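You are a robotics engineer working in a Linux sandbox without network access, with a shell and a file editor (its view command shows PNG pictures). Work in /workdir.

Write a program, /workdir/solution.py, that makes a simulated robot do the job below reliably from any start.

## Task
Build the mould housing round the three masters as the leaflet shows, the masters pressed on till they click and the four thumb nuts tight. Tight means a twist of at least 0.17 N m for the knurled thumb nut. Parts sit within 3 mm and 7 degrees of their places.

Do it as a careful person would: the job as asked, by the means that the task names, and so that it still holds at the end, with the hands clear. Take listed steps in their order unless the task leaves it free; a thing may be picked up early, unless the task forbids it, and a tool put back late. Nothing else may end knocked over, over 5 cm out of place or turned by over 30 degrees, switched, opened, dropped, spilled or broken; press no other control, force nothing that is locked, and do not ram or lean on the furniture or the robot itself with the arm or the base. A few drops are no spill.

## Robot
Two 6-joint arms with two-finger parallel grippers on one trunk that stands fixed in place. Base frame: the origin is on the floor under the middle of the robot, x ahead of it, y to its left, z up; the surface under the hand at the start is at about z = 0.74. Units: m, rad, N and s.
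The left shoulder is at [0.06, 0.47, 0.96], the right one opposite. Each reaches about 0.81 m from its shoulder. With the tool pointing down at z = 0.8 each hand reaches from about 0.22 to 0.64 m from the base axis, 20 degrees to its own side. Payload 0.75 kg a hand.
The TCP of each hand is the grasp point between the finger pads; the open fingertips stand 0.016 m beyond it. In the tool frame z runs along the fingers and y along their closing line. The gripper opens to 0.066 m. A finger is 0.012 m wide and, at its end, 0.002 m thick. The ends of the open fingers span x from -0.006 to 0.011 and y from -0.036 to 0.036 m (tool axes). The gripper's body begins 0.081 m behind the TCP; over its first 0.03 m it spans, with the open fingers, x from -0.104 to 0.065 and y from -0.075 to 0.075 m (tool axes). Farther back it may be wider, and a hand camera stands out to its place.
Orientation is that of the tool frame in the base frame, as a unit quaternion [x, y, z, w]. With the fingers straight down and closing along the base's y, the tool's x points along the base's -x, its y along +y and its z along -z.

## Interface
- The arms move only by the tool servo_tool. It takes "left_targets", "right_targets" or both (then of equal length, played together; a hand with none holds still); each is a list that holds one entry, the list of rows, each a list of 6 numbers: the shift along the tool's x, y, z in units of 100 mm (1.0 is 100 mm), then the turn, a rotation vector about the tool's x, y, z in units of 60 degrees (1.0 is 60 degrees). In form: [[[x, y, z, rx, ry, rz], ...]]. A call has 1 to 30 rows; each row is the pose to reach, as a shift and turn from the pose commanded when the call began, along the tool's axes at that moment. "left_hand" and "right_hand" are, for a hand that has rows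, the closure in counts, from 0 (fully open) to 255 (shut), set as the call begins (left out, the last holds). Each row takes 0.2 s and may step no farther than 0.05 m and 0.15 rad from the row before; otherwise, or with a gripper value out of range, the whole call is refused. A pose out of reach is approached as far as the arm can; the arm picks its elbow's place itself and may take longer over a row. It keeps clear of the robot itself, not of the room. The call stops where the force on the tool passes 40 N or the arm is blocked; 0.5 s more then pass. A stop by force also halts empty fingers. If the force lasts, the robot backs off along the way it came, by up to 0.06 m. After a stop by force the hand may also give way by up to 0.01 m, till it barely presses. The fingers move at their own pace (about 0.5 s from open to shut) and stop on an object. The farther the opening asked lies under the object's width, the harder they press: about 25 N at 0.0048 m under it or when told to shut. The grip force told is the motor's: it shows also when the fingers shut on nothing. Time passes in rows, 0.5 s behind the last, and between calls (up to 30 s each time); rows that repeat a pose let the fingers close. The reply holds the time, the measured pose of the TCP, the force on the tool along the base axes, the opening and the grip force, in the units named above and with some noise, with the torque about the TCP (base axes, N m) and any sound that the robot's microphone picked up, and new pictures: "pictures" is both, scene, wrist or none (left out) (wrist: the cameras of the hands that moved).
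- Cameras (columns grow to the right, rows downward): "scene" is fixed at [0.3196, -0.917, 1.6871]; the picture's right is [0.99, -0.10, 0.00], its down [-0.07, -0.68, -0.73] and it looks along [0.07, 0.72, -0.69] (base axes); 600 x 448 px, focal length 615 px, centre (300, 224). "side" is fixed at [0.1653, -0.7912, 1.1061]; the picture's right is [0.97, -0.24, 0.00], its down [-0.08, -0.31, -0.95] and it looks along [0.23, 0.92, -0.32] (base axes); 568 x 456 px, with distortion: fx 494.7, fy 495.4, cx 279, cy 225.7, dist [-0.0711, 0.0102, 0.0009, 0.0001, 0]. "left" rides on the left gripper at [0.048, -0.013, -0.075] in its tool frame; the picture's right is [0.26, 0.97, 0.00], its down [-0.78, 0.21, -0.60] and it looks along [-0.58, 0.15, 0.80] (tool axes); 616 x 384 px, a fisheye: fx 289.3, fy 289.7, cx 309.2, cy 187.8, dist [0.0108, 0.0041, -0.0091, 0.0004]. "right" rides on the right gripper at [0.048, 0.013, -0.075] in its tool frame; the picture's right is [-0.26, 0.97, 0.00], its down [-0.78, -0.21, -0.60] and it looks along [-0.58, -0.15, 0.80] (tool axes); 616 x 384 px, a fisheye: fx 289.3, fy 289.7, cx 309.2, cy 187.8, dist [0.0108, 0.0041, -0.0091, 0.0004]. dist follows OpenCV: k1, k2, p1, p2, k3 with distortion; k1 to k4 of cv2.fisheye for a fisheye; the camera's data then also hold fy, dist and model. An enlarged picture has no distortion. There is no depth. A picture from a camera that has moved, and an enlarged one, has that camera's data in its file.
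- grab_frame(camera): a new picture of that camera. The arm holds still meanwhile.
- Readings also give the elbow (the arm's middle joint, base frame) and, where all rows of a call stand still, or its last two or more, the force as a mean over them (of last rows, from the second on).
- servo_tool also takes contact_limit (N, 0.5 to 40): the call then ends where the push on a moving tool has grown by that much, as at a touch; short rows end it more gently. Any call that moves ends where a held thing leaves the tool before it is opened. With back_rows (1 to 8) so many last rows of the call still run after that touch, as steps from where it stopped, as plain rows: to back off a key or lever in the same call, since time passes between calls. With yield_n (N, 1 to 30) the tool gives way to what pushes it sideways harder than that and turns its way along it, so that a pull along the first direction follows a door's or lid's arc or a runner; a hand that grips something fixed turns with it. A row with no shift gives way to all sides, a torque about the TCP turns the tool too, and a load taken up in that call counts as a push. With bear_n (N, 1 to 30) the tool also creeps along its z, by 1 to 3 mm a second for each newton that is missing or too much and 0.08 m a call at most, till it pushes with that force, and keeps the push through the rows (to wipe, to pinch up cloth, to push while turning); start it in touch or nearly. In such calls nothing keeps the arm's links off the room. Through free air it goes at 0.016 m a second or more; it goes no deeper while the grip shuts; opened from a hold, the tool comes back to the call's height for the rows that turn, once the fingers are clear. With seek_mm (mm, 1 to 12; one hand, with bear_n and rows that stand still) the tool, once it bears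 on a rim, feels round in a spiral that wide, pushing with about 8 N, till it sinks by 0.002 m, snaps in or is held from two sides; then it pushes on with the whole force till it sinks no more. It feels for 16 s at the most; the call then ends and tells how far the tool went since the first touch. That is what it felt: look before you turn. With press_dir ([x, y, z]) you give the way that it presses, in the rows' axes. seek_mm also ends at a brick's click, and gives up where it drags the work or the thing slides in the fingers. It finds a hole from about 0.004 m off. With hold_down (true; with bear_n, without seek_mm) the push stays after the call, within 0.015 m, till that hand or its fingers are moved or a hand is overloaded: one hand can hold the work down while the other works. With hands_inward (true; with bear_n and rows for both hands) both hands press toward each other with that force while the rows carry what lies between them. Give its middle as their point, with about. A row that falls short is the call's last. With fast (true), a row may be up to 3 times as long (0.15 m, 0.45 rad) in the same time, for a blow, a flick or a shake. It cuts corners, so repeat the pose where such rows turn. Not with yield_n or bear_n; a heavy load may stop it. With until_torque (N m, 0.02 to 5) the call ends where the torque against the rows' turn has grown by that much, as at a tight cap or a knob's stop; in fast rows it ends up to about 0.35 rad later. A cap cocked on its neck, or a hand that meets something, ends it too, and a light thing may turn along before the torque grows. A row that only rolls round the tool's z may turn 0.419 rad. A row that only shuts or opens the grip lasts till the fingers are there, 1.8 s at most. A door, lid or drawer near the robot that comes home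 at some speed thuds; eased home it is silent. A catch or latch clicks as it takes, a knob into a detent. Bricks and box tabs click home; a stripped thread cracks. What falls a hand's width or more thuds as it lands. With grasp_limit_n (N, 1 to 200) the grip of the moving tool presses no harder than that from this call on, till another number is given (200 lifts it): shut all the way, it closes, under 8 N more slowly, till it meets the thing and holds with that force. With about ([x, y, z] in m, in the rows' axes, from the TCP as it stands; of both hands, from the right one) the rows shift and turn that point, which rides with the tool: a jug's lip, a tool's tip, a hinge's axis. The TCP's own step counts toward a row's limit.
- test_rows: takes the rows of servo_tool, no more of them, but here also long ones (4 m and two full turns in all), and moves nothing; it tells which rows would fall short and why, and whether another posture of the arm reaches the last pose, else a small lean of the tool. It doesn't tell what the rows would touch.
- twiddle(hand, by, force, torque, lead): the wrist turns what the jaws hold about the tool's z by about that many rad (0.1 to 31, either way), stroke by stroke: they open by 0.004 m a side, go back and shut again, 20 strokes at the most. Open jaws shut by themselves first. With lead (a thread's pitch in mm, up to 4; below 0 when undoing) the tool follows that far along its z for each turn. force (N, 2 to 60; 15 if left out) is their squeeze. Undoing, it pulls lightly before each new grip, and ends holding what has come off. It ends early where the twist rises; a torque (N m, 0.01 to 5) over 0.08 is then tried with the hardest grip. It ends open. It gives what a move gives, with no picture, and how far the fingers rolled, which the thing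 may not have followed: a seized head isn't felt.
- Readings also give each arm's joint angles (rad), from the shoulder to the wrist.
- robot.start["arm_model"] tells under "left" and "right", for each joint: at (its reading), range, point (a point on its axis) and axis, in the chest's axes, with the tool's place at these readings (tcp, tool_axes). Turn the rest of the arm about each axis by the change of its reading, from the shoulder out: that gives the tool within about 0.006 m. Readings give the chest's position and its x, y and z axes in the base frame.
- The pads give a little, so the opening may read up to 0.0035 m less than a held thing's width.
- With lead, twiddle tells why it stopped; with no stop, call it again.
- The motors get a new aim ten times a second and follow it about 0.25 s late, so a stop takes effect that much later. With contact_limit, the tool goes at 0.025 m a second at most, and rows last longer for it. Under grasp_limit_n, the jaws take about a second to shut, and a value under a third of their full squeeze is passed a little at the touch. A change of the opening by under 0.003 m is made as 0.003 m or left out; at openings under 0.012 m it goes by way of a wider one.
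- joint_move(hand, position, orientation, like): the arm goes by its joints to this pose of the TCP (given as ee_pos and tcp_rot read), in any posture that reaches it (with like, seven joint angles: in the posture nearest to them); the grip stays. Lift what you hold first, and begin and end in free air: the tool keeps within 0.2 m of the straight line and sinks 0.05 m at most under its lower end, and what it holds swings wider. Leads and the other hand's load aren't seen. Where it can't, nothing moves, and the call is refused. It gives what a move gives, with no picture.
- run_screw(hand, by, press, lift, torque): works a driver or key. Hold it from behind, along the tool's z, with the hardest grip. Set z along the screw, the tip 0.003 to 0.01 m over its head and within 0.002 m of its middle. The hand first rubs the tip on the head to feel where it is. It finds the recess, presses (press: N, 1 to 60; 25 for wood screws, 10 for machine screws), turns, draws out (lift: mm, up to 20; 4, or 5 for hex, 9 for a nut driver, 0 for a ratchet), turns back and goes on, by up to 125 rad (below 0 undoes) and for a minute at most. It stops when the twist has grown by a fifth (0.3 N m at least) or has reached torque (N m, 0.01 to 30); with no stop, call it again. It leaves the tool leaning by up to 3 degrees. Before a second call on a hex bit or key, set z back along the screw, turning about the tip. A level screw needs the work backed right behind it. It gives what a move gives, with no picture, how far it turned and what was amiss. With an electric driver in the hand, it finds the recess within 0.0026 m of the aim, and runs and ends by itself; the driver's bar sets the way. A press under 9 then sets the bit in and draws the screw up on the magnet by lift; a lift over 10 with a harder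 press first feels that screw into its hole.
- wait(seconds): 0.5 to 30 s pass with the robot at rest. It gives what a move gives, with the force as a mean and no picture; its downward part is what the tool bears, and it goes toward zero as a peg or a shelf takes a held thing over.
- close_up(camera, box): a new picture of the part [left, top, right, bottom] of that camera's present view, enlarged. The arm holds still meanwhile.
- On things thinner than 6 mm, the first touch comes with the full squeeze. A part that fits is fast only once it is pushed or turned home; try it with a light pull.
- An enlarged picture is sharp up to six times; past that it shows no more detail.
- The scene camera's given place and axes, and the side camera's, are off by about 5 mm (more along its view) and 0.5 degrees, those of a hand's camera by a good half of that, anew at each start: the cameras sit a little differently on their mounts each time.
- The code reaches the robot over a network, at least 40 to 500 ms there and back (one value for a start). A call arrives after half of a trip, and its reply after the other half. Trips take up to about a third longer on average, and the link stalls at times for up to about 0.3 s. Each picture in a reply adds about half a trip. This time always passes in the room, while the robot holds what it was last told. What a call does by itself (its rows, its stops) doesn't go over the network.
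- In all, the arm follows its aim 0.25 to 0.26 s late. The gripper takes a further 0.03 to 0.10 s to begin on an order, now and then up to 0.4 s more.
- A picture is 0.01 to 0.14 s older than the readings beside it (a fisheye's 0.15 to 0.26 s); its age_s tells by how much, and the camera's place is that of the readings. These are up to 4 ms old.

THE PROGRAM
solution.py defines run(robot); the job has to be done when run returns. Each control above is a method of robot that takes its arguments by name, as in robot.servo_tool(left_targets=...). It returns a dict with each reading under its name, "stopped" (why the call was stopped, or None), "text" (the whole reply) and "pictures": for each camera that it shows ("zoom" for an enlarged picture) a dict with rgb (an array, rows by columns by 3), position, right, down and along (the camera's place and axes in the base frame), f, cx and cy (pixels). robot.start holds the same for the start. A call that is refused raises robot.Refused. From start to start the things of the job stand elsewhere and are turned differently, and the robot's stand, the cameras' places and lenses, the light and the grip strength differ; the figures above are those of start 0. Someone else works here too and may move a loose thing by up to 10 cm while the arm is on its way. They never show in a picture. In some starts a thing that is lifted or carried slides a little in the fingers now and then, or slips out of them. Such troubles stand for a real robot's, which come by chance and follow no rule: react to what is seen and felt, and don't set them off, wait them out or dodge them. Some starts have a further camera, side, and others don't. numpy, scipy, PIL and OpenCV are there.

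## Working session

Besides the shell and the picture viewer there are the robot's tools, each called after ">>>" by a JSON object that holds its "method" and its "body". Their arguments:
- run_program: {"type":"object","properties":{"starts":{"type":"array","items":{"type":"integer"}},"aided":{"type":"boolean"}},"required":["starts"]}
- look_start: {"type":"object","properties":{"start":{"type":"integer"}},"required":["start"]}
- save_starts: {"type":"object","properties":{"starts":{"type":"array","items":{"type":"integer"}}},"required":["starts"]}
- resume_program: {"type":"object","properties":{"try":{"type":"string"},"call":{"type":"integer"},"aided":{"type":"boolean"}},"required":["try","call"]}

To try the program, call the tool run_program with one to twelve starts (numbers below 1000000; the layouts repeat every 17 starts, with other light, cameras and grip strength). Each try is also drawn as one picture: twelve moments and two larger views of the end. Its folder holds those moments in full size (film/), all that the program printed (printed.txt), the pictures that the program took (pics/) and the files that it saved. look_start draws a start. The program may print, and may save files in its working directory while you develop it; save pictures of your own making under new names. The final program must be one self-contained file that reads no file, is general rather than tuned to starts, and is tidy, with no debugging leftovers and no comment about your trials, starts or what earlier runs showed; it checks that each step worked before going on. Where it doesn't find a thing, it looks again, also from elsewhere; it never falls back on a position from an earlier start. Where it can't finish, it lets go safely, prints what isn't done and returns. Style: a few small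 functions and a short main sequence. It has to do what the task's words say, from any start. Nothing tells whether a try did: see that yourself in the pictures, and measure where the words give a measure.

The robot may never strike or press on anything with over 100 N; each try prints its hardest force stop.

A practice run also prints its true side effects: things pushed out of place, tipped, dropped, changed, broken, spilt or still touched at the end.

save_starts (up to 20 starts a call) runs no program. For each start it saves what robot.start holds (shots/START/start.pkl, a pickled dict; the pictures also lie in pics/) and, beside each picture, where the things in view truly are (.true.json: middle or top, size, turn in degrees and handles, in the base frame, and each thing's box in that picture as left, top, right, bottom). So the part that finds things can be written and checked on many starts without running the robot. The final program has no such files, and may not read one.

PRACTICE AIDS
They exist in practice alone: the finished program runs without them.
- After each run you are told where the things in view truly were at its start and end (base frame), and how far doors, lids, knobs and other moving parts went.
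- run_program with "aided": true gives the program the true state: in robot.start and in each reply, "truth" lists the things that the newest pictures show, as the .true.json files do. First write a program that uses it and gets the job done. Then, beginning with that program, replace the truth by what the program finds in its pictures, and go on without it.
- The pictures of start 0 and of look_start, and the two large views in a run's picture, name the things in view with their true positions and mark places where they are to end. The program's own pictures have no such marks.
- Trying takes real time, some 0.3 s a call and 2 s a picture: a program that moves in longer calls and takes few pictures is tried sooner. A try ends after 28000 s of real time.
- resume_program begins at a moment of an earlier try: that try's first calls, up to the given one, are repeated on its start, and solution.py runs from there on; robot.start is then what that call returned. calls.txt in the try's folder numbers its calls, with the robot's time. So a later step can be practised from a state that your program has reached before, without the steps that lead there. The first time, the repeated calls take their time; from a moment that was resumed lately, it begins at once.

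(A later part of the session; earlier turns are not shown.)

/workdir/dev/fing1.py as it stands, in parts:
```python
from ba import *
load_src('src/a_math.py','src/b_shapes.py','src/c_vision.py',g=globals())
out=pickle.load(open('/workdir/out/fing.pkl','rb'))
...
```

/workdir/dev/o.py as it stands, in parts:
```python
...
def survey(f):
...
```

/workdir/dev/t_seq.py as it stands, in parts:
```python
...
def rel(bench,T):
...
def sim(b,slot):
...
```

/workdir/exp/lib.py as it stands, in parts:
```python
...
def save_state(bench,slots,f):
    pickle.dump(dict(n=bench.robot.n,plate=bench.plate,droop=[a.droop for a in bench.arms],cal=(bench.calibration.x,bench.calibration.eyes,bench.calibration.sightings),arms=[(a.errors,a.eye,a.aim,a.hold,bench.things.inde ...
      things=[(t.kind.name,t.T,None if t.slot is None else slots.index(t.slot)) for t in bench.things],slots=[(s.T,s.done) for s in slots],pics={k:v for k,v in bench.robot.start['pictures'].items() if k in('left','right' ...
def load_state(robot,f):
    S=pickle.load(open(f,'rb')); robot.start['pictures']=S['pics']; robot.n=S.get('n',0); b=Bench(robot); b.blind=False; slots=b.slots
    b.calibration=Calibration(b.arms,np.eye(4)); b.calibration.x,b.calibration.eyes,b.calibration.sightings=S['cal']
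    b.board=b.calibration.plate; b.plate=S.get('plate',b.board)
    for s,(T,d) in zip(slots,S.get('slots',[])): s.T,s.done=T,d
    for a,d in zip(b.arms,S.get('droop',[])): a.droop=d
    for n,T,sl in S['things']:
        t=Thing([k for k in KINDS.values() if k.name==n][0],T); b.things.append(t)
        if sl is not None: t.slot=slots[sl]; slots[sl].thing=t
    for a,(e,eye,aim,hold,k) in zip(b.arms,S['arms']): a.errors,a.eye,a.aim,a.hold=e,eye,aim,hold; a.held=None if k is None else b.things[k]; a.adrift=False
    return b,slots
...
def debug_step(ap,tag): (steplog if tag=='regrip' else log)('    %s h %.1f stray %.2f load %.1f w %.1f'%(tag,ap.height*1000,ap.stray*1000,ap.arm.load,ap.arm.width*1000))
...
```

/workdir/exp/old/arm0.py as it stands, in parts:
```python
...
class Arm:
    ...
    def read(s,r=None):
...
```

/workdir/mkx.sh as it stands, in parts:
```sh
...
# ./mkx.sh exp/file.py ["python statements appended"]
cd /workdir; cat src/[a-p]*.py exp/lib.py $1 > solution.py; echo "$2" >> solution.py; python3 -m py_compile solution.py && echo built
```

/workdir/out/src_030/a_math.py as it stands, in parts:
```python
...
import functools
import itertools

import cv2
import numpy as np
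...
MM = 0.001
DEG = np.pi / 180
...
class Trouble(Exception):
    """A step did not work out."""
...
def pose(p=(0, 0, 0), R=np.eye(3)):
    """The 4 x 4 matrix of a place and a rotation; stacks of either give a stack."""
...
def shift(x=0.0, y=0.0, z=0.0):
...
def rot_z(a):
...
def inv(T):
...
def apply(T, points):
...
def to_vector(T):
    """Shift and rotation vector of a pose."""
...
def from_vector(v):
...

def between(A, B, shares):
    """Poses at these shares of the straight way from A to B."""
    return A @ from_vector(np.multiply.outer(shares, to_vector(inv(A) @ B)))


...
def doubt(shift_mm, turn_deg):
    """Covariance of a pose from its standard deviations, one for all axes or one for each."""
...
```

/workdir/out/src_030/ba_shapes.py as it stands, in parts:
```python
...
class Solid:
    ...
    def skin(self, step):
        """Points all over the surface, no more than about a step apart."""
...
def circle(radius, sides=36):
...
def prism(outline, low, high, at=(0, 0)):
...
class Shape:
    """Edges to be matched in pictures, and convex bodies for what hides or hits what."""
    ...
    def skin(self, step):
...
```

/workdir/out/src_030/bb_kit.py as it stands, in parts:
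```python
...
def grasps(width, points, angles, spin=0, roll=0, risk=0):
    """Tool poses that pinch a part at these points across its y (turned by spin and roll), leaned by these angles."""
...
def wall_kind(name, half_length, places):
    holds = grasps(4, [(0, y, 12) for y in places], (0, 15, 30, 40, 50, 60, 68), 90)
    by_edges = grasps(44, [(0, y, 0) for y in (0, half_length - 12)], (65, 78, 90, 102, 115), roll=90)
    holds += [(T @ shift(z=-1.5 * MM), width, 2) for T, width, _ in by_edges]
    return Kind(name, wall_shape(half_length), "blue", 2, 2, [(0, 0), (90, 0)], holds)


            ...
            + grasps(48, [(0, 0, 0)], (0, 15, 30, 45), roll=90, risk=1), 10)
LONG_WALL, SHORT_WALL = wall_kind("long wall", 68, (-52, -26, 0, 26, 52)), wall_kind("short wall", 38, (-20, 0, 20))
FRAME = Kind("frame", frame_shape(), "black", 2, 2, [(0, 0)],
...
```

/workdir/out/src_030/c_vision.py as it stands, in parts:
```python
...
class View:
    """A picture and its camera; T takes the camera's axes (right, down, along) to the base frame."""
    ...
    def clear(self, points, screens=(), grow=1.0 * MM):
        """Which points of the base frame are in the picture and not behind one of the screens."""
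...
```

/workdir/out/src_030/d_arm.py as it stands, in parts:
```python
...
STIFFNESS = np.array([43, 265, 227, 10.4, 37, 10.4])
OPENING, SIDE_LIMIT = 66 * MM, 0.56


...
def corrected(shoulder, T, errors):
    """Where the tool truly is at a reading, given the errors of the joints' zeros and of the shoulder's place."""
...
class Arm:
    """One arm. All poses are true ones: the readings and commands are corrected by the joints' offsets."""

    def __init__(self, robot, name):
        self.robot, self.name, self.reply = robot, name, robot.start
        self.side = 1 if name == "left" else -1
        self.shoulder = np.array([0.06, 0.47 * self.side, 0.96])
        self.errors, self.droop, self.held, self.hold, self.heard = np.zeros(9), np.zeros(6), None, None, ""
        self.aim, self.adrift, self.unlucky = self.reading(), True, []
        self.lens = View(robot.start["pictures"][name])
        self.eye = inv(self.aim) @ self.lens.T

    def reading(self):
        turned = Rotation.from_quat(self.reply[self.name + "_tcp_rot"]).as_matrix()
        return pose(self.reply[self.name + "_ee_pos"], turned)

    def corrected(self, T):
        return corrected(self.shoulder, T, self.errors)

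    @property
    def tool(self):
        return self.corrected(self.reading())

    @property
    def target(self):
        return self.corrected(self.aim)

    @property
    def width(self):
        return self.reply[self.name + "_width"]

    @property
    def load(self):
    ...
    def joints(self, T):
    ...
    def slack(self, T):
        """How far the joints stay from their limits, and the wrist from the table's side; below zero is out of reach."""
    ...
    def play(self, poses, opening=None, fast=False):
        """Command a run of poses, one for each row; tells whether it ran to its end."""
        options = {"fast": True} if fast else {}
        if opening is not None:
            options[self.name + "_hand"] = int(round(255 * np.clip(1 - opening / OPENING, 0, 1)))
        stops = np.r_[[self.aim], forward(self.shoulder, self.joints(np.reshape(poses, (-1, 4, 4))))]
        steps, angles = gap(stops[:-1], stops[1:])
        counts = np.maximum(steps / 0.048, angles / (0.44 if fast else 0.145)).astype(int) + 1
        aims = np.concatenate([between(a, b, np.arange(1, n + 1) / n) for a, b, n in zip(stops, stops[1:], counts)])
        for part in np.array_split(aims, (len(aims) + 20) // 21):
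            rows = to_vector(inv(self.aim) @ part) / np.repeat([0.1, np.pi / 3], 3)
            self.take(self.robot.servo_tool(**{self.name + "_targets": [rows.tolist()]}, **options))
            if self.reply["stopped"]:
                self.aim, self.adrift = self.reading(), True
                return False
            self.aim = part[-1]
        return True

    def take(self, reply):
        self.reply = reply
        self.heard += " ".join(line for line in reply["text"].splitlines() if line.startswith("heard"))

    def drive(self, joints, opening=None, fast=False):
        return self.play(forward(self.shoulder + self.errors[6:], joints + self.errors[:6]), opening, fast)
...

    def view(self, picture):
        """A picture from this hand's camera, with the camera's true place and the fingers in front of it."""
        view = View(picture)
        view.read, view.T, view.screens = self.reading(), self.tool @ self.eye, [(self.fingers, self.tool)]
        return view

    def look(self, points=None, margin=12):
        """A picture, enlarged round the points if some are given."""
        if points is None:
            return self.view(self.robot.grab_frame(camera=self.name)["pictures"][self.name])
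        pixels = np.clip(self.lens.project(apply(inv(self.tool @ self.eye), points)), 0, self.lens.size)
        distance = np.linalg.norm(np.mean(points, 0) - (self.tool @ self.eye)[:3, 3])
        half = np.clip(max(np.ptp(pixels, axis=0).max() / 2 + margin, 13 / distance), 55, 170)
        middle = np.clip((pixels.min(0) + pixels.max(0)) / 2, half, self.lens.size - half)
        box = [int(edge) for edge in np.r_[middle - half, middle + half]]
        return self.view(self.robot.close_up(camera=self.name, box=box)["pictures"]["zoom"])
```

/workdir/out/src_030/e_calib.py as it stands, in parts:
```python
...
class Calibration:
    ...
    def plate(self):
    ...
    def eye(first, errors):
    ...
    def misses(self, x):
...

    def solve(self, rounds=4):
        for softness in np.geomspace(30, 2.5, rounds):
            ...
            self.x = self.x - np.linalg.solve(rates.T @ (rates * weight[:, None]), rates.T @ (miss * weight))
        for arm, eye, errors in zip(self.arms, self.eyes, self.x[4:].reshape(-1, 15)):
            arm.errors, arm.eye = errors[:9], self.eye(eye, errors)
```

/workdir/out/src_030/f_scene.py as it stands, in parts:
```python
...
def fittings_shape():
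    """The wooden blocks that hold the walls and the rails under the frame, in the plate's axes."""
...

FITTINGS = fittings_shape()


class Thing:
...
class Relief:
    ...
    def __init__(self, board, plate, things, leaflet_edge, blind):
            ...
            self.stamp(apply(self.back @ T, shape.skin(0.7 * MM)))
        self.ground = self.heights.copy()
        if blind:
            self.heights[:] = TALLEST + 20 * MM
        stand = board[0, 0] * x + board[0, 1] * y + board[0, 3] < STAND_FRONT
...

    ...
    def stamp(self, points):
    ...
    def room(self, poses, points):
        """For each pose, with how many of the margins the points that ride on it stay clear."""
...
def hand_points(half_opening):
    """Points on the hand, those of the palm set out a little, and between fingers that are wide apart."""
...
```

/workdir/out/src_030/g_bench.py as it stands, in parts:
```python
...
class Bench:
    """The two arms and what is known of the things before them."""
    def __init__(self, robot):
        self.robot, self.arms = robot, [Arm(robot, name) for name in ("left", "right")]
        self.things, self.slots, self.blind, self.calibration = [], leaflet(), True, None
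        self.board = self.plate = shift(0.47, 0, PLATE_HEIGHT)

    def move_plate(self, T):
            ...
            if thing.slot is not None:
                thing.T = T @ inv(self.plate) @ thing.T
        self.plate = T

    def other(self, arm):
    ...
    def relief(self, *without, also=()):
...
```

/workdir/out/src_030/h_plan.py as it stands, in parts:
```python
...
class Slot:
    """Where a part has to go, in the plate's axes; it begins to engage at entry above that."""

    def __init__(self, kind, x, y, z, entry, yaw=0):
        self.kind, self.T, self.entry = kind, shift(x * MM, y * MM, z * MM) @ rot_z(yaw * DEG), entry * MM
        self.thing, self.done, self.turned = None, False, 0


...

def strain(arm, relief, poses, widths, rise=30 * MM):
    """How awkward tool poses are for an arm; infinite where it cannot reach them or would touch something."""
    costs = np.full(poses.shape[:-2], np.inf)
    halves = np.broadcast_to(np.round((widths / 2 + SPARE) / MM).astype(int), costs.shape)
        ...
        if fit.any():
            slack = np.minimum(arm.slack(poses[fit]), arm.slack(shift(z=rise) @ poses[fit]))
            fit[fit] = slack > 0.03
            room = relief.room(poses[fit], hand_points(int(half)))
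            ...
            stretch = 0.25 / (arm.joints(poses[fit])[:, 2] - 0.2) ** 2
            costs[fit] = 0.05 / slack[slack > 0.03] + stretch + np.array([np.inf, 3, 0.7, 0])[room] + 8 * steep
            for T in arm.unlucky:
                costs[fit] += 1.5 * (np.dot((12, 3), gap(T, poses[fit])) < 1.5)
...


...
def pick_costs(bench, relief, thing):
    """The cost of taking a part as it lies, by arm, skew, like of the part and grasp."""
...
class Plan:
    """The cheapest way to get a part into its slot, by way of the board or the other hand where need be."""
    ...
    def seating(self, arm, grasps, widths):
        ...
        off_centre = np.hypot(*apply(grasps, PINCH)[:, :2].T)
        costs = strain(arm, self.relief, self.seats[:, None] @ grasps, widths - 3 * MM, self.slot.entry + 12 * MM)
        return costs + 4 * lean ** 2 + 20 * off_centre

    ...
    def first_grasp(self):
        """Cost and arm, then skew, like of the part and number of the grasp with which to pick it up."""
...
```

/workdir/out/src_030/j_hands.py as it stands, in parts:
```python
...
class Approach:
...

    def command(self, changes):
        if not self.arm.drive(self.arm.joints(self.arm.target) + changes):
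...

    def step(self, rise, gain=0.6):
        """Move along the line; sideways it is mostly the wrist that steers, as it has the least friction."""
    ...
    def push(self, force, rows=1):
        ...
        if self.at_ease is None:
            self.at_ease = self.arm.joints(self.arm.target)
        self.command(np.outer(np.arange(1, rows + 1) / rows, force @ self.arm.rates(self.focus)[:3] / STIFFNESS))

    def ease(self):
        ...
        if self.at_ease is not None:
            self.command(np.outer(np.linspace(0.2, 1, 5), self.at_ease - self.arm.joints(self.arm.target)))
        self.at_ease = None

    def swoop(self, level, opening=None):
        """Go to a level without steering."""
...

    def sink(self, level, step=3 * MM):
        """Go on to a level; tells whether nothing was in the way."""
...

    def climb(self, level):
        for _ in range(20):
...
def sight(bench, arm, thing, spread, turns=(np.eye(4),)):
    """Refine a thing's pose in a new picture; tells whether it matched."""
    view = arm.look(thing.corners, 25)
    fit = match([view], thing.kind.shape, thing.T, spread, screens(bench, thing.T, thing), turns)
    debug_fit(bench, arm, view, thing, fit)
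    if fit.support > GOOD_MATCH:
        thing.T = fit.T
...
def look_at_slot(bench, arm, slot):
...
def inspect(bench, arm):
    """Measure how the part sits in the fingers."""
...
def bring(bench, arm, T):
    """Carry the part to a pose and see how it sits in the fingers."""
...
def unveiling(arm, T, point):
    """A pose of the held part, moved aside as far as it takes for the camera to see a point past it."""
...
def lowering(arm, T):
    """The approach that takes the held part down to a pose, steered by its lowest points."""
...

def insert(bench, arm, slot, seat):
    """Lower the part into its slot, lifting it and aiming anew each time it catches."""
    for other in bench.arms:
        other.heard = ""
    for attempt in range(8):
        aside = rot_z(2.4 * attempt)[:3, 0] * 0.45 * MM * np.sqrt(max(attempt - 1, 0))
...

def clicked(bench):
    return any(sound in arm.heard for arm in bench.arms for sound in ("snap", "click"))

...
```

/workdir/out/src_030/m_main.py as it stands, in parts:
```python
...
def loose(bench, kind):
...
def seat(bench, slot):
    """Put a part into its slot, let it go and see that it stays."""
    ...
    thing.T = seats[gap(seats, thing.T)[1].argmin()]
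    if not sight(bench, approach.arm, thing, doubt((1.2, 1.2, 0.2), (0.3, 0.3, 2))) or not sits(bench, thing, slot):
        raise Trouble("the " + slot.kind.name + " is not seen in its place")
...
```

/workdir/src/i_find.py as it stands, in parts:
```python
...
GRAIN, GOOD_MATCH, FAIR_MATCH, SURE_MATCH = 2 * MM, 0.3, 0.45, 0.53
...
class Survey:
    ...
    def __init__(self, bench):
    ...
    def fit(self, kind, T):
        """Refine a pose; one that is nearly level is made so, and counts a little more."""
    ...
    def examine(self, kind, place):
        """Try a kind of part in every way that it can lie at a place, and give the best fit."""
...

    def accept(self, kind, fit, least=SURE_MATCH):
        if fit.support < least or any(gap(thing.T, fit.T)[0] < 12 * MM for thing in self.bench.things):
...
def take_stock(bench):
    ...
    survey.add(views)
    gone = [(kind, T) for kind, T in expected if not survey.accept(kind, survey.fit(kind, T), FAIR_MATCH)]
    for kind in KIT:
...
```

```bash
cd /workdir && python3 - <<'E'
import sys; sys.path.insert(0,'dev'); from ed import *
# 1 orthonormal
sub('src/a_math.py','''def between(A, B, shares):''','''def tidied(T):
    """A pose rid of the rounding errors that repeated products build up."""
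    return from_vector(to_vector(T))


def between(A, B, shares):''')
sub('src/g_bench.py','''                thing.T = T @ inv(self.plate) @ thing.T
        self.plate = T
''','''                thing.T = tidied(T @ inv(self.plate) @ thing.T)
        self.plate = tidied(T)
''')
# 2 readings from pictures, 6 shared sounds
sub('src/a_math.py','import itertools\n','import itertools\nimport re\n')
cut('src/d_arm.py','    def __init__(self, robot, name):','    def corrected(self, T):','''    def __init__(self, robot, name, sounds):
        self.robot, self.name, self.sounds = robot, name, sounds
        self.side = 1 if name == "left" else -1
        self.shoulder = np.array([0.06, 0.47 * self.side, 0.96])
        self.errors, self.droop, self.held, self.hold = np.zeros(9), np.zeros(6), None, None
        self.take(robot.start)
        self.aim, self.adrift, self.unlucky = self.read, True, []
        self.lens = View(robot.start["pictures"][name])
        self.eye = inv(self.read) @ self.lens.T
        self.mount = pose(CAMERA_MOUNT * (1, self.side, 1), self.eye[:3, :3])
        self.bias = pose((self.read - self.lens.T @ inv(self.mount))[:3, 3])

    def listen(self, reply):
        for line in reply["text"].splitlines():
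            self.sounds += re.findall("snap|click|pop", line) if line.startswith("heard") else []

    def take(self, reply):
        turned = Rotation.from_quat(reply[self.name + "_tcp_rot"]).as_matrix()
        self.reply, self.read = reply, pose(reply[self.name + "_ee_pos"], turned)
        self.listen(reply)

''')
sub('src/d_arm.py','return self.corrected(self.reading())','return self.corrected(self.read)')
sub('src/d_arm.py','self.aim, self.adrift = self.reading(), True','self.aim, self.adrift = self.read, True')
sub('src/d_arm.py','''    def take(self, reply):
        self.reply = reply
        self.heard += " ".join(line for line in reply["text"].splitlines() if line.startswith("heard"))

''','')
sub('src/d_arm.py','OPENING, SIDE_LIMIT = 66 * MM, 0.56\n','OPENING, SIDE_LIMIT, CAMERA_MOUNT = 66 * MM, 0.56, np.array([48.2, -12.8, -74.6]) * MM\n')
cut('src/d_arm.py','    def view(self, picture):','        pixels = np.clip(self.lens','''    def view(self, reply, camera):
        """A picture with the camera's true place and the fingers before it; it also tells how far the arm has crept."""
        view = View(reply["pictures"][camera])
        self.read = self.bias @ view.T @ inv(self.mount)
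        self.listen(reply)
        view.read, view.T, view.screens = self.read, self.tool @ self.eye, [(self.fingers, self.tool)]
        return view

    def look(self, points=None, margin=12):
        """A picture, enlarged round the points if some are given."""
        if points is None:
            return self.view(self.robot.grab_frame(camera=self.name), self.name)
''')
sub('src/d_arm.py','return self.view(self.robot.close_up(camera=self.name, box=box)["pictures"]["zoom"])','return self.view(self.robot.close_up(camera=self.name, box=box), "zoom")')
sub('src/g_bench.py','''        self.robot, self.arms = robot, [Arm(robot, name) for name in ("left", "right")]
''','''        self.robot, self.sounds = robot, []
        self.arms = [Arm(robot, name, self.sounds) for name in ("left", "right")]
''')
sub('src/j_hands.py','''    for other in bench.arms:
        other.heard = ""
''','''    bench.sounds.clear()
''')
sub('src/j_hands.py','''    return any(sound in arm.heard for arm in bench.arms for sound in ("snap", "click"))''','''    """Whether a master was heard to go home, and not to come off again."""
    return bench.sounds[-1:] in (["snap"], ["click"])''')
sub('src/j_hands.py','''    view = arm.look(thing.corners, 25)
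''','''    view = arm.look(thing.corners, 25)
    if arm.held is thing:
        thing.T = arm.tool @ arm.hold
''')
# ease to the same lag
sub('src/j_hands.py','''            self.at_ease = self.arm.joints(self.arm.target)
''','''            self.at_ease = self.lag
''')
sub('src/j_hands.py','''            self.command(np.outer(np.linspace(0.2, 1, 5), self.at_ease - self.arm.joints(self.arm.target)))''','''            self.command(np.outer(np.linspace(0.2, 1, 5), self.at_ease - self.lag))''')
sub('src/j_hands.py','''    def command(self, changes):''','''    @property
    def lag(self):
        return self.arm.joints(self.arm.target) - self.arm.joints(self.arm.tool)

    def command(self, changes):''')
sub('src/m_main.py','doubt((1.2, 1.2, 0.2), (0.3, 0.3, 2))','doubt((1.2, 1.2, 0.8), (0.3, 0.3, 2))')
# 4 fat studs
sub('src/f_scene.py','''        self.ground = self.heights.copy()
''','''        self.ground = self.heights.copy()
        self.stamp(apply(self.back @ plate, STUD_GUARDS.skin(0.7 * MM)))
''')
sub('src/f_scene.py','''FITTINGS = fittings_shape()
''','''FITTINGS = fittings_shape()
STUD_GUARDS = Shape([], [prism(circle(6, 12), STUD_TOP - 1, STUD_TOP, at) for at in STUDS])
''')
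# 5b
sub('src/i_find.py','''    def accept(self, kind, fit, least=SURE_MATCH):''','''    def refind(self, kind, T):
        """Look for a part where it was last seen; it may have fallen over there."""
        fits = [self.fit(kind, T)] + ([self.examine(kind, T[:3, 3])] if kind.topple else [])
        return self.accept(kind, max(fits, key=lambda fit: fit.support), FAIR_MATCH)

    def accept(self, kind, fit, least=SURE_MATCH):''')
sub('src/i_find.py','if not survey.accept(kind, survey.fit(kind, T), FAIR_MATCH)]','if not survey.refind(kind, T)]')
# 7
cut('src/e_calib.py','    def solve(self, rounds=4):','        for arm, eye, errors in zip(self.arms, self.eyes, self.x[4:]','''    def solve(self):
        """Least squares in which a sighting counts the less, the worse it agrees with the others."""
        priors = len(self.x) - 3
        for softness in np.geomspace(60, 6, 6):
            miss = self.misses(self.x)
            rates = np.array([self.misses(self.x + 1e-6 * step) - miss for step in np.eye(len(self.x))]).T / 1e-6
            trust = 1 / (1 + (miss[priors:].reshape(-1, 6) ** 2).sum(1) / softness ** 2)
            weight = np.r_[np.ones(priors), trust.repeat(6)]
            self.x = self.x - np.linalg.solve(rates.T @ (rates * weight[:, None]), rates.T @ (miss * weight))
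''')
# debug state
sub('exp/lib.py',"droop=[a.droop for a in bench.arms],","droop=[a.droop for a in bench.arms],mounts=[(a.mount,a.bias) for a in bench.arms],")
sub('exp/lib.py',"    for a,d in zip(b.arms,S.get('droop',[])): a.droop=d\n","    for a,d in zip(b.arms,S.get('droop',[])): a.droop=d\n    for a,d in zip(b.arms,S.get('mounts',[])): a.mount,a.bias=d\n")
E
grep -n "reading()\|\.heard" src/*.py exp/lib.py dev/sv.py; cat dev/sv.py; python3 - <<'E'
exec(open('/workdir/dev/sv.py').read())
np.set_printoptions(precision=2,suppress=True)
for s in range(0,17,2):
    class R: start=pickle.load(open('/workdir/shots/%d/start.pkl'%s,'rb'))
    b=Bench(R); print(s,[a.bias[:3,3]*1000 for a in b.arms],[to_vector(a.mount)[3:]/DEG for a in b.arms])
E
```

```text
import sys; sys.path.insert(0,'/workdir/dev')
from common import *
import glob,os
g=load_src(*sorted(os.path.relpath(f,'/workdir') for f in glob.glob('/workdir/src/[a-p]*.py')))
globals().update({k:v for k,v in g.items() if not k.startswith('__')})
STARTS=[0,1,2,3,4,6,7,8,9,10,15,16]
def mkview(d):
    v=View.__new__(View); v.__dict__.update(d); v.slopes={}; v.screens=[(finger_shape(round(d.get('width',.066)/2/MM)),d['tool'])]; return v
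def load(s):
    D=pickle.load(open('/workdir/runs/024_start%d/survey.pkl'%s,'rb')); return [mkview(d) for d in D['views']],D['board'],D['truth'],D
KN={'egg':EGG,'cone':CONE,'crystal':CRYSTAL,'post':POST,'long':LONG_WALL,'short':SHORT_WALL,'frame':FRAME,'nut':NUT}
def truths(T,B):
    fr=[t for t in T if 'frame' in t['name']][0]['centre']; P=np.array([fr[0]-.04,fr[1]-.23,.763]); out=[]
    for t in T:
        k=[v for n,v in KN.items() if n in t['name']]
        if not k: continue
        p=np.array(t['centre'])-P
        if not any(o[0] is k[0] and np.linalg.norm(o[1]-p)<.005 for o in out): out.append((k[0],p,t['yaw'],t['tilt']))
    return out
0 [array([ 0.57, -0.01, -0.69]), array([-0.63, -0.24,  0.64])] [array([-30.99, -23.96,  72.42]), array([-25.6 , -33.42, 100.88])]
2 [array([ 0.07, -0.  , -0.3 ]), array([-0.59,  0.62,  0.5 ])] [array([-31.18, -23.98,  72.44]), array([-25.74, -33.36, 100.87])]
4 [array([-0.23, -0.71, -0.69]), array([-0.95,  0.71,  0.9 ])] [array([-31.06, -23.87,  72.35]), array([-25.61, -33.35, 100.77])]
6 [array([-0.13, -0.36, -0.78]), array([-0.63,  0.56,  0.83])] [array([-31.24, -23.9 ,  72.43]), array([-25.59, -33.32, 100.79])]
8 [array([ 0.42, -0.15, -0.43]), array([-0.96,  0.2 ,  0.51])] [array([-31.1 , -24.01,  72.4 ]), array([-25.58, -33.3 , 100.83])]
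10 [array([-0.13,  0.55, -0.82]), array([ 0.84, -0.54,  0.63])] [array([-31.14, -24.03,  72.38]), array([-25.67, -33.41, 100.8 ])]
12 [array([ 0.07, -0.45, -0.42]), array([-0.18,  0.96,  0.62])] [array([-31.14, -24.08,  72.49]), array([-25.77, -33.44, 100.77])]
14 [array([ 0.62, -0.05, -0.52]), array([-0.86, -0.25,  0.93])] [array([-31.23, -24.  ,  72.44]), array([-25.64, -33.35, 100.92])]
16 [array([-0.45, -0.7 , -0.85]), array([-0.71,  1.26,  1.53])] [array([-31.22, -23.98,  72.5 ]), array([-25.76, -33.31, 100.85])]
```

```bash
cd /workdir && ls runs/030_start34/pics | head -5; cat runs/030_start34/pics/$(ls runs/030_start34/pics | grep json | sed -n 10p); python3 - <<'E'
exec(open('/workdir/dev/sv.py').read())
np.set_printoptions(precision=2,suppress=True,linewidth=200)
for s in (0,2,5,10):
    start,log=pickle.load(open('/workdir/runs/005_start%d/log.pkl'%s,'rb'))
    for name in('left','right'):
        A=[];y=[];rots=[];Rs=[]
        for d in log:
            if d['arm']!=name: continue
            r=d['r']
            if name not in r.get('pictures',{}): continue
            v=View(r['pictures'][name]); T=pose(r[name+'_ee_pos'],Rotation.from_quat(r[name+'_tcp_rot']).as_matrix())
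            A.append(np.c_[T[:3,:3],-np.eye(3)]); y.append(v.T[:3,3]-T[:3,3]); rots.append(to_vector(inv(T)@v.T)[3:]/DEG)
        if not A: print('none'); continue
        A=np.concatenate(A); y=np.concatenate(y); x=np.linalg.lstsq(A,y,rcond=None)[0]; print(s,name,len(rots),x*1000,'res %.3f'%(np.std(A@x-y)*1000),'rot',np.mean(rots,0),np.std(rots,0))
E
```

```text
000_left.json
000_left.png
000_right.json
000_right.png
000_scene.json
{"position": [0.363, 0.1522, 0.9847], "right": [0.017, 0.8612, -0.508], "down": [0.8336, 0.2683, 0.4827], "along": [0.5519, -0.4317, -0.7134], "f": 552.6, "cx": 311.2, "cy": 431.9, "age_s": 0.223}0 left 22 [ 48.21 -12.8  -74.65   0.38  -0.    -0.55] res 0.165 rot [-31.15 -23.98  72.48] [0.08 0.06 0.05]
0 right 22 [ 48.25  12.71 -74.54  -0.58  -0.61   0.71] res 0.152 rot [-25.67 -33.38 100.84] [0.05 0.07 0.05]
2 left 22 [ 48.19 -12.78 -74.94   0.04  -0.3   -0.09] res 0.160 rot [-31.16 -23.97  72.41] [0.04 0.05 0.04]
2 right 22 [ 48.28  12.83 -74.81  -0.68   0.23   0.74] res 0.165 rot [-25.69 -33.36 100.79] [0.05 0.06 0.04]
5 left 22 [ 48.25 -12.76 -74.61  -0.13  -0.36  -0.4 ] res 0.172 rot [-31.16 -24.    72.46] [0.06 0.07 0.04]
5 right 22 [ 48.26  12.8  -74.7   -0.21   0.58   0.64] res 0.137 rot [-25.7  -33.38 100.78] [0.1  0.07 0.04]
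10 left 22 [ 48.32 -12.78 -74.58  -0.19   0.46  -0.61] res 0.150 rot [-31.17 -23.99  72.39] [0.07 0.06 0.04]
10 right 22 [ 48.22  12.74 -74.44   0.81  -0.32   0.63] res 0.176 rot [-25.67 -33.37 100.75] [0.04 0.07 0.04]
```

```bash
cd /workdir && python3 - <<'E'
import sys; sys.path.insert(0,'dev'); from ed import *
cut('src/j_hands.py','    def sink(self, level, step=3 * MM):','    def climb(self, level):','''    def sink(self, level, step=3 * MM, leeway=np.inf):
        """Go on to a level, pausing to line up when farther than leeway off; tells whether nothing was in the way."""
        mark, idle, pauses, free = self.height, 0, 8, np.clip(self.arm.load, 1.5, 4)
        while self.height > level + 0.7 * MM:
            touching = self.arm.load > free + 2
            pause = pauses > 0 and self.stray > leeway and not touching
            drop = 0 if pause else np.clip(self.height - level, 1.2 * MM, step)
            self.step(-drop, 0.2 if touching else 0.7 if pause else 0.6)
            idle, pauses = idle + drop, pauses - pause
            if self.height < mark - 0.8 * MM:
                mark, idle, free = self.height, 0, min(max(self.arm.load, 1.5), free + 0.5)
            if self.arm.load > free + 8 or idle > 5 * MM and self.arm.load > free + 3.5 or idle > 16 * MM:
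                self.step(idle + 2 * MM, 0)
                return False
        return True

    def line_up(self, tolerance, tries=7):
        for _ in range(tries):
            if self.stray < tolerance:
                break
            self.step(0, 0.7)

''')
cut('src/j_hands.py','def insert(bench, arm, slot, seat):','def clicked(bench):','''def on_stud(bench, arm, slot, leeway):
    """Whether the nut in the fingers is seen to sit on the tip of its stud."""
    look_at_slot(bench, arm, slot)
    inspect(bench, arm)
    offset = apply(inv(bench.plate), arm.held.T[:3, 3]) - slot.T[:3, 3]
    return np.hypot(*offset[:2]) < leeway and abs(offset[2]) < leeway + 0.5 * MM


def insert(bench, arm, slot, seat):
    """Lower the part into its slot, lifting it and aiming anew each time it catches."""
    bench.sounds.clear()
    nut = slot.kind is NUT
    for attempt in range(8):
        aside = rot_z(2.4 * attempt)[:3, 0] * 0.45 * MM * np.sqrt(max(attempt - 1, 0))
        above = shift(z=slot.entry + 20 * MM) @ bench.plate @ seat
        bring(bench, arm, unveiling(arm, above, apply(bench.plate, seat[:3, 3]) - 5 * MM * UP) if nut else above)
        look_at_slot(bench, arm, slot)
        approach = lowering(arm, pose(aside) @ bench.plate @ seat)
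        approach.swoop(slot.entry + 10 * MM)
        approach.sink(slot.entry + 2.5 * MM, 2 * MM)
        approach.line_up(0.5 * MM)
        debug_step(approach, "gate")
        if approach.sink(slot.entry - (6 if nut else 4) * MM, 1.5 * MM, 0.8 * MM if nut else np.inf) and not nut:
            approach.sink(min(6 * MM, slot.entry), 7 * MM)
            approach.sink(-5 * MM, 2.5 * MM)
        debug_step(approach, "end")
        at_limit = arm.joints(arm.tool)[1] > JOINT_HIGH[1] - 0.04
        if nut and on_stud(bench, arm, slot, (1.3 + 0.2 * attempt) * MM):
            return approach
        if not nut and approach.height < (9 if at_limit and slot.entry > 20 * MM else 2.2) * MM:
            return approach
        approach.climb(slot.entry + 3 * MM)
    raise Trouble("the " + slot.kind.name + " does not go in")


''')
E
cat > dev/t_w.py <<'E'
exec(open('/workdir/dev/t_seq.py').read().split("if __name__")[0])
np.set_printoptions(precision=2,suppress=True,linewidth=200)
def loadb(f):
    S=pickle.load(open('/workdir/runs/'+f,'rb')); b=Bench(R); b.blind=False
    x=S['cal'][0]; b.board=pose(x[:3])@rot_z(x[3]); b.plate=S['plate']
    for s,(T,d) in zip(b.slots,S['slots']): s.T,s.done=T,d
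    for n,T,sl in S['things']:
        t=Thing(K[n],T); b.things.append(t)
        if sl is not None: t.slot=b.slots[sl]; b.slots[sl].thing=t
    for a,(e,eye,aim,hold,k) in zip(b.arms,S['arms']): a.errors,a.eye=e,eye; a.reply=dict(a.reply)
    return b
if __name__=='__main__':
    b=loadb('030_start44/state7.pkl'); print(b.board[:3,3],[a.errors*([1/DEG]*6+[1000]*3) for a in b.arms])
    for t in b.things:
        if t.slot is None: print(t.kind.name,rel(b,t.T))
    for t in loose(b,LONG_WALL):
        P=Plan(b,t,b.slots[7]); c=pick_costs(b,P.relief,t); print(rel(b,t.T),'pick',c.min((1,2,3)),'direct',P.direct.min(1),P.first_grasp()[0])
        print(c[1].min((0,1))[:91].reshape(5,13)); print(P.direct[0][:65].reshape(5,13))
E
python3 dev/t_w.py; grep -n "plan long\|TROUBLE" runs/030_start44/log.txt
```

```text
[0.57 0.08 0.76] [array([ 0.05,  0.28, -0.47, -2.48, -1.68, -1.14, -0.02,  1.46,  0.19]), array([-0.45,  0.34, -0.18, -1.04,  1.39, -0.72,  0.02, -1.46, -0.06])]
frame [40, 231, 3, 0, 0]
short wall [-85, -225, 10, 0, 0]
short wall [-30, -224, 10, 0, 0]
long wall [25, -224, 10, 0, 0]
long wall [80, -225, 10, 0, 0]
nut [-60, -385, -17, 0, -3]
nut [-120, -188, -6, 0, 4]
nut [-119, -312, -6, 0, -165]
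nut [-176, -90, -6, 0, 0]
[25, -224, 10, 0, 0] pick [ inf 0.84] direct [inf inf] inf
41:[243 339] TROUBLE sight_lying:1589 < pick:1641 < carry:2003 < seat:2022 < fill:2039 < persist:2085 the crystal is not where it was
132:[660 797]  plan long wall [  25. -224.   10.    0.   -0.]  cost inf left angle 0 w 4 cpu 60
133:[660 797] TROUBLE carry:2012 < seat:2022 < fill:2039 < persist:2085 no way is found to take the long wall to its place
137:[694 867]  plan long wall [  25. -225.   10.    0.   -0.]  cost inf left angle 0 w 4 cpu 64
138:[694 867] TROUBLE carry:2012 < seat:2022 < fill:2039 < persist:2085 no way is found to take the long wall to its place
142:[724 921]  plan long wall [  25. -225.   10.    0.   -0.]  cost inf left angle 0 w 4 cpu 67
143:[724 921] TROUBLE carry:2012 < seat:2022 < fill:2039 < persist:2085 no way is found to take the long wall to its place
147:[754 976]  plan long wall [  25. -224.   10.    0.    0.]  cost inf left angle 0 w 4 cpu 71
153:[786 1019]  plan long wall [  25. -224.   10.    0.    0.]  cost inf left angle 0 w 4 cpu 73
154:[786 1019] TROUBLE carry:2012 < seat:2022 < fill:2039 < persist:2085 no way is found to take the long wall to its place
158:[819 1078]  plan long wall [  25. -225.   10.    0.   -0.]  cost inf left angle 0 w 4 cpu 76
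159:[819 1078] TROUBLE carry:2012 < seat:2022 < fill:2039 < persist:2085 no way is found to take the long wall to its placeTraceback (most recent call last):
  File "/workdir/dev/t_w.py", line 18, in <module>
    print(c[1].min((0,1))[:91].reshape(5,13)); print(P.direct[0][:65].reshape(5,13))
          ~~~~~~~~~~~~~~~~~~~~~~~~~~~~^^^^^^
ValueError: cannot reshape array of size 85 into shape (5,13)
```

```bash
cd /workdir && cat > /tmp/a.py <<'E'
__name__='x'
exec(open('/workdir/dev/t_w.py').read())
b=loadb('030_start44/state7.pkl'); print(b.plate[:3,3]*1000)
t=loose(b,LONG_WALL)[0]; P=Plan(b,t,b.slots[7]); a=b.arms[0]
print('y   ',' '.join('%12d'%x for x in (30,40,45,50,55,60,64,68,72)))
for y in (0,13,26,39,46,52):
    row=[]
    for ang in (30,40,45,50,55,60,64,68,72):
        G=np.array([x[0] for x in grasps(4,[(0,y,12),(0,-y,12)],(ang,),90)]); T=(P.seats[:2,None]@G).reshape(-1,4,4)
        T=T[(T[:,1,2]<0)&(apply(T,PINCH)[:,1]>=b.plate[1,3]-.005)]
        s0,s1=a.slack(T),a.slack(shift(z=.057)@T); room=P.relief.room(T,hand_points(6)); k=np.lexsort((room,np.minimum(s0,s1)>0))[-1]
        row.append('%5.2f %5.2f %d'%(s0[k],s1[k],room[k]))
    print('%3d'%y,'|'.join(row))
E
python3 /tmp/a.py
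```

```text
[572.93  82.24 761.5 ]
y              30           40           45           50           55           60           64           68           72
  0 -0.13 -0.13 3|-0.13 -0.13 3|-0.14 -0.13 3|-0.12 -0.08 3|-0.07  0.04 2|-0.07  0.05 2|-0.08  0.05 0|-0.10  0.04 0|-0.13  0.03 0
 13 -0.13 -0.13 3|-0.13 -0.13 3|-0.08 -0.13 3|-0.03  0.06 2|-0.02  0.08 2|-0.03  0.09 0|-0.04  0.08 0|-0.06  0.07 0|-0.09  0.05 0
 26 -0.13 -0.13 3|-0.07 -0.13 3| 0.01  0.09 2| 0.02  0.11 2| 0.02  0.12 0| 0.00  0.12 0|-0.01  0.11 0|-0.04  0.10 0|-0.06  0.08 0
 39 -0.13 -0.13 3| 0.01  0.06 1| 0.04  0.12 1| 0.05  0.14 0| 0.04  0.15 0| 0.03  0.14 0| 0.01  0.13 0|-0.01  0.12 0|-0.04  0.10 0
 46 -0.13 -0.13 1| 0.04  0.10 0| 0.06  0.14 0| 0.07  0.16 0| 0.06  0.16 0| 0.04  0.15 0| 0.02  0.14 0|-0.00  0.13 0|-0.03  0.10 0
 52 -0.13 -0.13 0| 0.06  0.13 0| 0.08  0.16 0| 0.08  0.17 0| 0.07  0.17 0| 0.05  0.16 0| 0.03  0.15 0| 0.01  0.13 0|-0.02  0.11 0
```

```bash
cd /workdir && cat > /tmp/a.py <<'E'
__name__='x'
exec(open('/workdir/dev/t_w.py').read())
import glob
for f in sorted(glob.glob('/workdir/runs/0[23]*/state0.pkl')):
    S=pickle.load(open(f,'rb'))
    print(f.split('/')[3],S['cal'][0][:3]*1000,[e[0][:6]/DEG for e in S['arms']])
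E
python3 /tmp/a.py; sed -n '/slot 7/,/slot 9/p' runs/030_start50/log.txt; sed -n '/slot 7/,/slot 9/p' runs/028_start27/log.txt | head -40
```

```text
025_start0 [469.16  41.02 763.07] [array([ 0.23,  0.16, -0.03,  0.35,  0.92,  1.02]), array([ 0.57,  0.26, -0.48, -1.59,  0.63, -2.53])]
025_start10 [573.09  81.87 762.08] [array([ 0.06,  0.16, -0.34, -2.49, -1.71, -0.94]), array([-0.47,  0.17, -0.  , -1.03,  1.38, -0.22])]
025_start11 [478.55  31.71 762.57] [array([-0.48,  0.51, -0.8 , -1.48, -3.65,  1.07]), array([-0.42, -0.1 , -0.15, -1.07, -0.21, -2.75])]
025_start16 [571.27  93.59 761.91] [array([ 0.38, -0.  ,  0.39,  0.81,  0.21, -2.18]), array([ 0.13,  0.02,  0.16, -0.12, -1.01, -2.84])]
025_start3 [521.48  35.14 760.68] [array([-0.38, -0.02,  0.2 ,  0.46, -1.29,  1.9 ]), array([ 1.01,  0.61,  0.07, -5.49,  0.48, -0.78])]
025_start8 [473.81  41.6  763.46] [array([-0.16,  0.08, -0.16,  0.78, -0.69, -2.34]), array([-0.49,  0.03, -0.49,  1.73, -0.35, -2.73])]
028_start19 [520.3  138.92 763.21] [array([-0.72,  0.13, -0.17,  1.35, -0.29,  0.69]), array([-0.91,  0.19, -0.45,  1.61,  1.54, -1.66])]
028_start22 [471.79  37.3  762.44] [array([-0.85,  0.41, -0.46,  1.82, -0.72,  2.32]), array([-0.66,  0.19,  0.18, -0.19,  1.09, -1.3 ])]
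028_start27 [573.04  82.63 762.06] [array([ 0.09,  0.05, -0.19, -2.46, -1.77, -0.91]), array([-0.49,  0.17,  0.02, -0.94,  1.35, -0.4 ])]
028_start29 [472.84  83.54 762.94] [array([ 0.52,  0.16, -0.52, -3.23, -0.87,  2.96]), array([ 0.86,  0.11, -0.08, -4.23,  0.36,  0.23])]
028_start30 [476.84  36.26 762.63] [array([-0.45,  0.34, -0.27,  0.23, -2.66,  1.49]), array([-0.79,  0.01, -0.1 ,  0.48, -0.14, -0.84])]
028_start31 [471.42  91.13 762.54] [array([ 0.92,  0.07, -0.3 , -2.18,  0.53,  1.16]), array([-1.8 , -0.33,  0.6 ,  4.83, -0.2 , -4.1 ])]
030_start34 [469.42  40.84 763.2 ] [array([ 0.24,  0.13, -0.06,  0.41,  0.97,  0.9 ]), array([ 0.53,  0.23, -0.48, -1.59,  0.72, -2.24])]
030_start35 [468.89  39.6  762.53] [array([-0.27, -0.11,  0.28,  0.56, -0.25,  0.7 ]), array([-0.98, -0.08,  0.07,  2.13,  0.88, -1.13])]
030_start36 [520.26 138.71 762.68] [array([-0.77,  0.18, -0.24,  1.38, -0.27,  0.46]), array([-0.87,  0.36, -0.58,  1.53,  1.49, -1.24])]
030_start37 [521.66  34.86 760.54] [array([-0.34, -0.03,  0.3 ,  0.46, -1.37,  1.65]), array([ 0.9 ,  0.44,  0.29, -5.45,  0.44, -0.43])]
030_start38 [468.94  91.02 762.21] [array([ 0.23,  0.27, -0.32,  0.83,  1.63,  0.66]), array([ 0.82,  0.46, -0.15, -2.85,  0.44, -0.17])]
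030_start40 [464.58  41.3  760.82] [array([-0.36,  0.9 , -0.78,  2.1 ,  2.57, -2.68]), array([ 0.54,  0.25, -0.09, -1.5 ,  1.33, -1.28])]
030_start41 [468.49  43.85 762.06] [array([-0.51,  0.05,  0.17,  2.28,  0.65,  2.52]), array([-0.65, -0.12, -0.06,  2.89, -0.04,  1.94])]
030_start42 [473.65  41.62 763.18] [array([-0.17,  0.09, -0.13,  0.76, -0.78, -2.26]), array([-0.47,  0.17, -0.65,  1.75, -0.29, -2.57])]
030_start43 [473.49  43.43 761.97] [array([-1.05,  0.2 ,  0.25,  4.53, -0.56, -1.6 ]), array([-0.87, -0.07,  0.02,  2.35, -0.42,  0.86])]
030_start44 [573.29  82.04 761.51] [array([ 0.05,  0.28, -0.47, -2.48, -1.68, -1.14]), array([-0.45,  0.34, -0.18, -1.04,  1.39, -0.72])]
030_start45 [477.86  32.63 763.8 ] [array([-0.46,  0.18, -0.44, -1.43, -3.55,  0.85]), array([-0.36, -0.13, -0.14, -1.05, -0.18, -2.21])]
030_start50 [571.43  92.97 762.36] [array([ 0.33,  0.06,  0.24,  0.85,  0.28, -2.22]), array([ 0.1 , -0.04,  0.14, -0.12, -0.93, -2.94])]
```

```bash
cd /workdir && python3 - <<'E'
import sys; sys.path.insert(0,'dev'); from ed import *
sub('src/h_plan.py','''def strain(arm, relief, poses, widths, rise=30 * MM):
    """How awkward tool poses are for an arm; infinite where it cannot reach them or would touch something."""
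''','''def strain(arm, relief, poses, widths, rise=30 * MM, short=0):
    """How awkward tool poses are for an arm; infinite where it cannot get within short of them or would touch something."""
''')
sub('src/h_plan.py','''            slack = np.minimum(arm.slack(poses[fit]), arm.slack(shift(z=rise) @ poses[fit]))
''','''            slack = np.minimum(arm.slack(shift(z=short) @ poses[fit]), arm.slack(shift(z=rise) @ poses[fit]))
''')
sub('src/h_plan.py','''            costs[fit] = 0.05 / slack[slack > 0.03] + stretch + np.array([np.inf, 3, 0.7, 0])[room] + 8 * steep
''','''            lacking = np.maximum(0.03 - arm.slack(poses[fit]), 0) if short else 0
            costs[fit] = 0.05 / slack[slack > 0.03] + stretch + np.array([np.inf, 3, 0.7, 0])[room] + 8 * steep + 200 * lacking
''')
sub('src/h_plan.py','''        costs = strain(arm, self.relief, self.seats[:, None] @ grasps, widths - 3 * MM, self.slot.entry + 12 * MM)
''','''        costs = strain(arm, self.relief, self.seats[:, None] @ grasps, widths - 3 * MM, self.slot.entry + 12 * MM, self.slot.slide)
''')
sub('src/h_plan.py','''    """Where a part has to go, in the plate's axes; it begins to engage at entry above that."""''','''    """Where a part has to go, in the plate's axes; it engages at entry above that, and may slide the last bit by itself."""''')
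sub('src/h_plan.py','''        self.thing, self.done, self.turned = None, False, 0
''','''        self.slide = 16 * MM if entry > 40 else 0
        self.thing, self.done, self.turned = None, False, 0
''')
sub('src/bb_kit.py','''holds = grasps(4, [(0, y, 12) for y in places], (0, 15, 30, 40, 50, 60, 68), 90)''','''holds = grasps(4, [(0, y, 12) for y in places], (0, 15, 30, 38, 46, 54, 61, 68), 90)''')
sub('src/bb_kit.py','(-52, -26, 0, 26, 52)','(-52, -32, 0, 32, 52)')
sub('src/j_hands.py','''    @property
    def lag(self):''','''    @property
    def floor(self):
        """The lowest level, from just under the goal upward, that the joints allow."""
        levels = np.arange(-5, 20) * MM
        return levels[np.argmax(self.arm.slack(pose(np.outer(levels, self.axis)) @ self.goal) > 0.025)]

    @property
    def lag(self):''')
sub('src/j_hands.py','''            approach.sink(min(6 * MM, slot.entry), 7 * MM)
            approach.sink(-5 * MM, 2.5 * MM)
        debug_step(approach, "end")
        at_limit = arm.joints(arm.tool)[1] > JOINT_HIGH[1] - 0.04
        if nut and on_stud(bench, arm, slot, (1.3 + 0.2 * attempt) * MM):
            return approach
        if not nut and approach.height < (9 if at_limit and slot.entry > 20 * MM else 2.2) * MM:
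            return approach
''','''            approach.sink(min(max(floor + 5 * MM, 6 * MM), slot.entry), 7 * MM)
            approach.sink(floor, 2.5 * MM)
        debug_step(approach, "end")
        if on_stud(bench, arm, slot, (1.3 + 0.2 * attempt) * MM) if nut else approach.height < floor + 7.2 * MM:
            return approach
''')
sub('src/j_hands.py','''        approach.swoop(slot.entry + 10 * MM)
        approach.sink(slot.entry + 2.5 * MM, 2 * MM)
''','''        floor = approach.floor if slot.slide else -5 * MM
        approach.swoop(slot.entry + 10 * MM)
        approach.sink(slot.entry + 2.5 * MM, 2 * MM)
''')
E
cat > /tmp/a.py <<'E'
__name__='x'
exec(open('/workdir/dev/t_w.py').read())
b=loadb('030_start44/state7.pkl')
print([sim(b,s) for s in b.slots[7:]])
E
python3 /tmp/a.py; (time python3 dev/t_seq.py 0 1 2 3 4 5 6 7 8 > /tmp/s1.txt) 2>&1 | grep real & python3 dev/t_seq.py 9 10 11 12 13 14 15 16 > /tmp/s2.txt; wait; cat /tmp/s1.txt /tmp/s2.txt
```

```text
[' long(14)r30>l46', ' long(10)r38~>l15', ' shor(6)r15>l15', ' shor(10)r30>l46', ' fram(2)l15', ' nut(4)l40', ' nut(3)l40', ' nut(2)r30', ' nut(6)r30. nut(1)l15']
real	1m36.719s
0  egg(7)l60. egg(1)l15 | crys(6)r45. crys(1)l15 | cone(8)l75. cone(1)l15 | post(4)r40 | post(1)l15 | post(1)l15 | post(5)l50 | long(4)r30 | long(2)r15 | shor(6)r15>l15 | shor(1)r15 | fram(2)l0 | nut(1)r15 | nut(2)l30 | nut(1)r15 | nut(3)r30 24s
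1  egg(7)l60. egg(1)l0 | crys(8)l75. crys(1)l15 | cone(1)l15 | post(4)l40 | post(1)l15 | post(1)l15 | post(0)l0 | long(4)r30 | long(2)r15 | shor(6)r15>l15 | shor(1)r15 | fram(2)l0 | nut(1)r15 | nut(1)l15 | nut(1)r15 | nut(2)l30 9s
2  nut(6)l30. egg(6)l45 | crys(1)l0 | cone(7)l60. cone(1)l15 | post(2)l30 | post(1)l0 | post(1)l15 | post(0)l0 | long(6)r15>l15 | long(6)r38>l0 | shor(3)l30 | shor(6)r15>l15 | fram(1)l0 | nut(2)l30 | nut(2)l15 | nut(2)r30 | nut(5)r30. nut(1)l0 23s
3  egg(1)l15 | crys(7)r45. crys(2)l15 | cone(9)r75. cone(3)r30 | post(7)l40* | post(4)l40 | post(5)l50 | post(7)l50~ | long(8)r0>l30 | long(3)r30 | shor(6)r15>l15 | shor(2)r30 | fram(2)l15 | nut(2)r30 | nut(3)l40 | nut(1)r15 | nut(4)r40 25s
4  egg(7)l60. egg(1)l0 | crys(1)l0 | cone(8)l75. cone(1)l15 | post(2)l30 | post(2)l30 | post(4)l50 | post(6)l60. post(0)l0 | long(6)r15>l15 | long(3)r30 | shor(3)l38 | shor(2)r30 | fram(1)l0 | nut(2)l30 | nut(4)l40 | nut(1)r15 | nut(6)r50 14s
9  egg(8)r75. egg(1)l0 | crys(6)l60. crys(1)l15 | cone(8)l60. cone(1)l15 | post(2)r15 | post(1)l15 | post(1)l15 | post(4)l50 | long(4)r30 | long(2)r15 | shor(6)r15>l15 | shor(1)r15 | fram(2)l0 | nut(1)r15 | nut(1)l15 | nut(1)r15 | nut(3)r30 20s
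10  egg(8)r60. egg(1)l15 | crys(9)l75. crys(2)l15 | cone(3)l30 | post(7)l40* | post(2)l15 | post(2)l30 | post(4)l40 | long(11)r30>l38 | long(10)r38~>l15 | shor(6)r15>l15 | shor(9)r15>l38 | fram(2)l15 | nut(4)l40 | nut(3)l30 | nut(2)r30 | nut(6)r30. nut(1)l15 33s
11  egg(8)l60. egg(1)l15 | crys(1)l15 | cone(7)l60. cone(1)l15 | post(4)l40 | post(1)l15 | post(5)l50 | post(4)l50 | long(4)r30 | long(2)r15 | shor(6)r15>l15 | shor(1)r15 | fram(2)l0 | nut(1)r15 | nut(1)l15 | nut(1)r15 | nut(3)r30 13sTraceback (most recent call last):
  File "/workdir/dev/t_seq.py", line 29, in <module>
    b=mkbench(s); t0=time.time(); print(s,' |'.join(sim(b,slot) for slot in b.slots),'%.0fs'%(time.time()-t0),flush=True)
  File "/workdir/dev/t_seq.py", line 6, in mkbench
    b=Bench(R); B=pose(np.round((L[s][0][:3,3]-(.47,.04,.763))/.05)*.05+(.47,.04,.763)); b.board=b.plate=B; b.blind=False; b.things=[Thing(K[n],B@inv(L[s][0])@T) for n,T in L[s][1]]
                                 ~^^^
KeyError: 12
```

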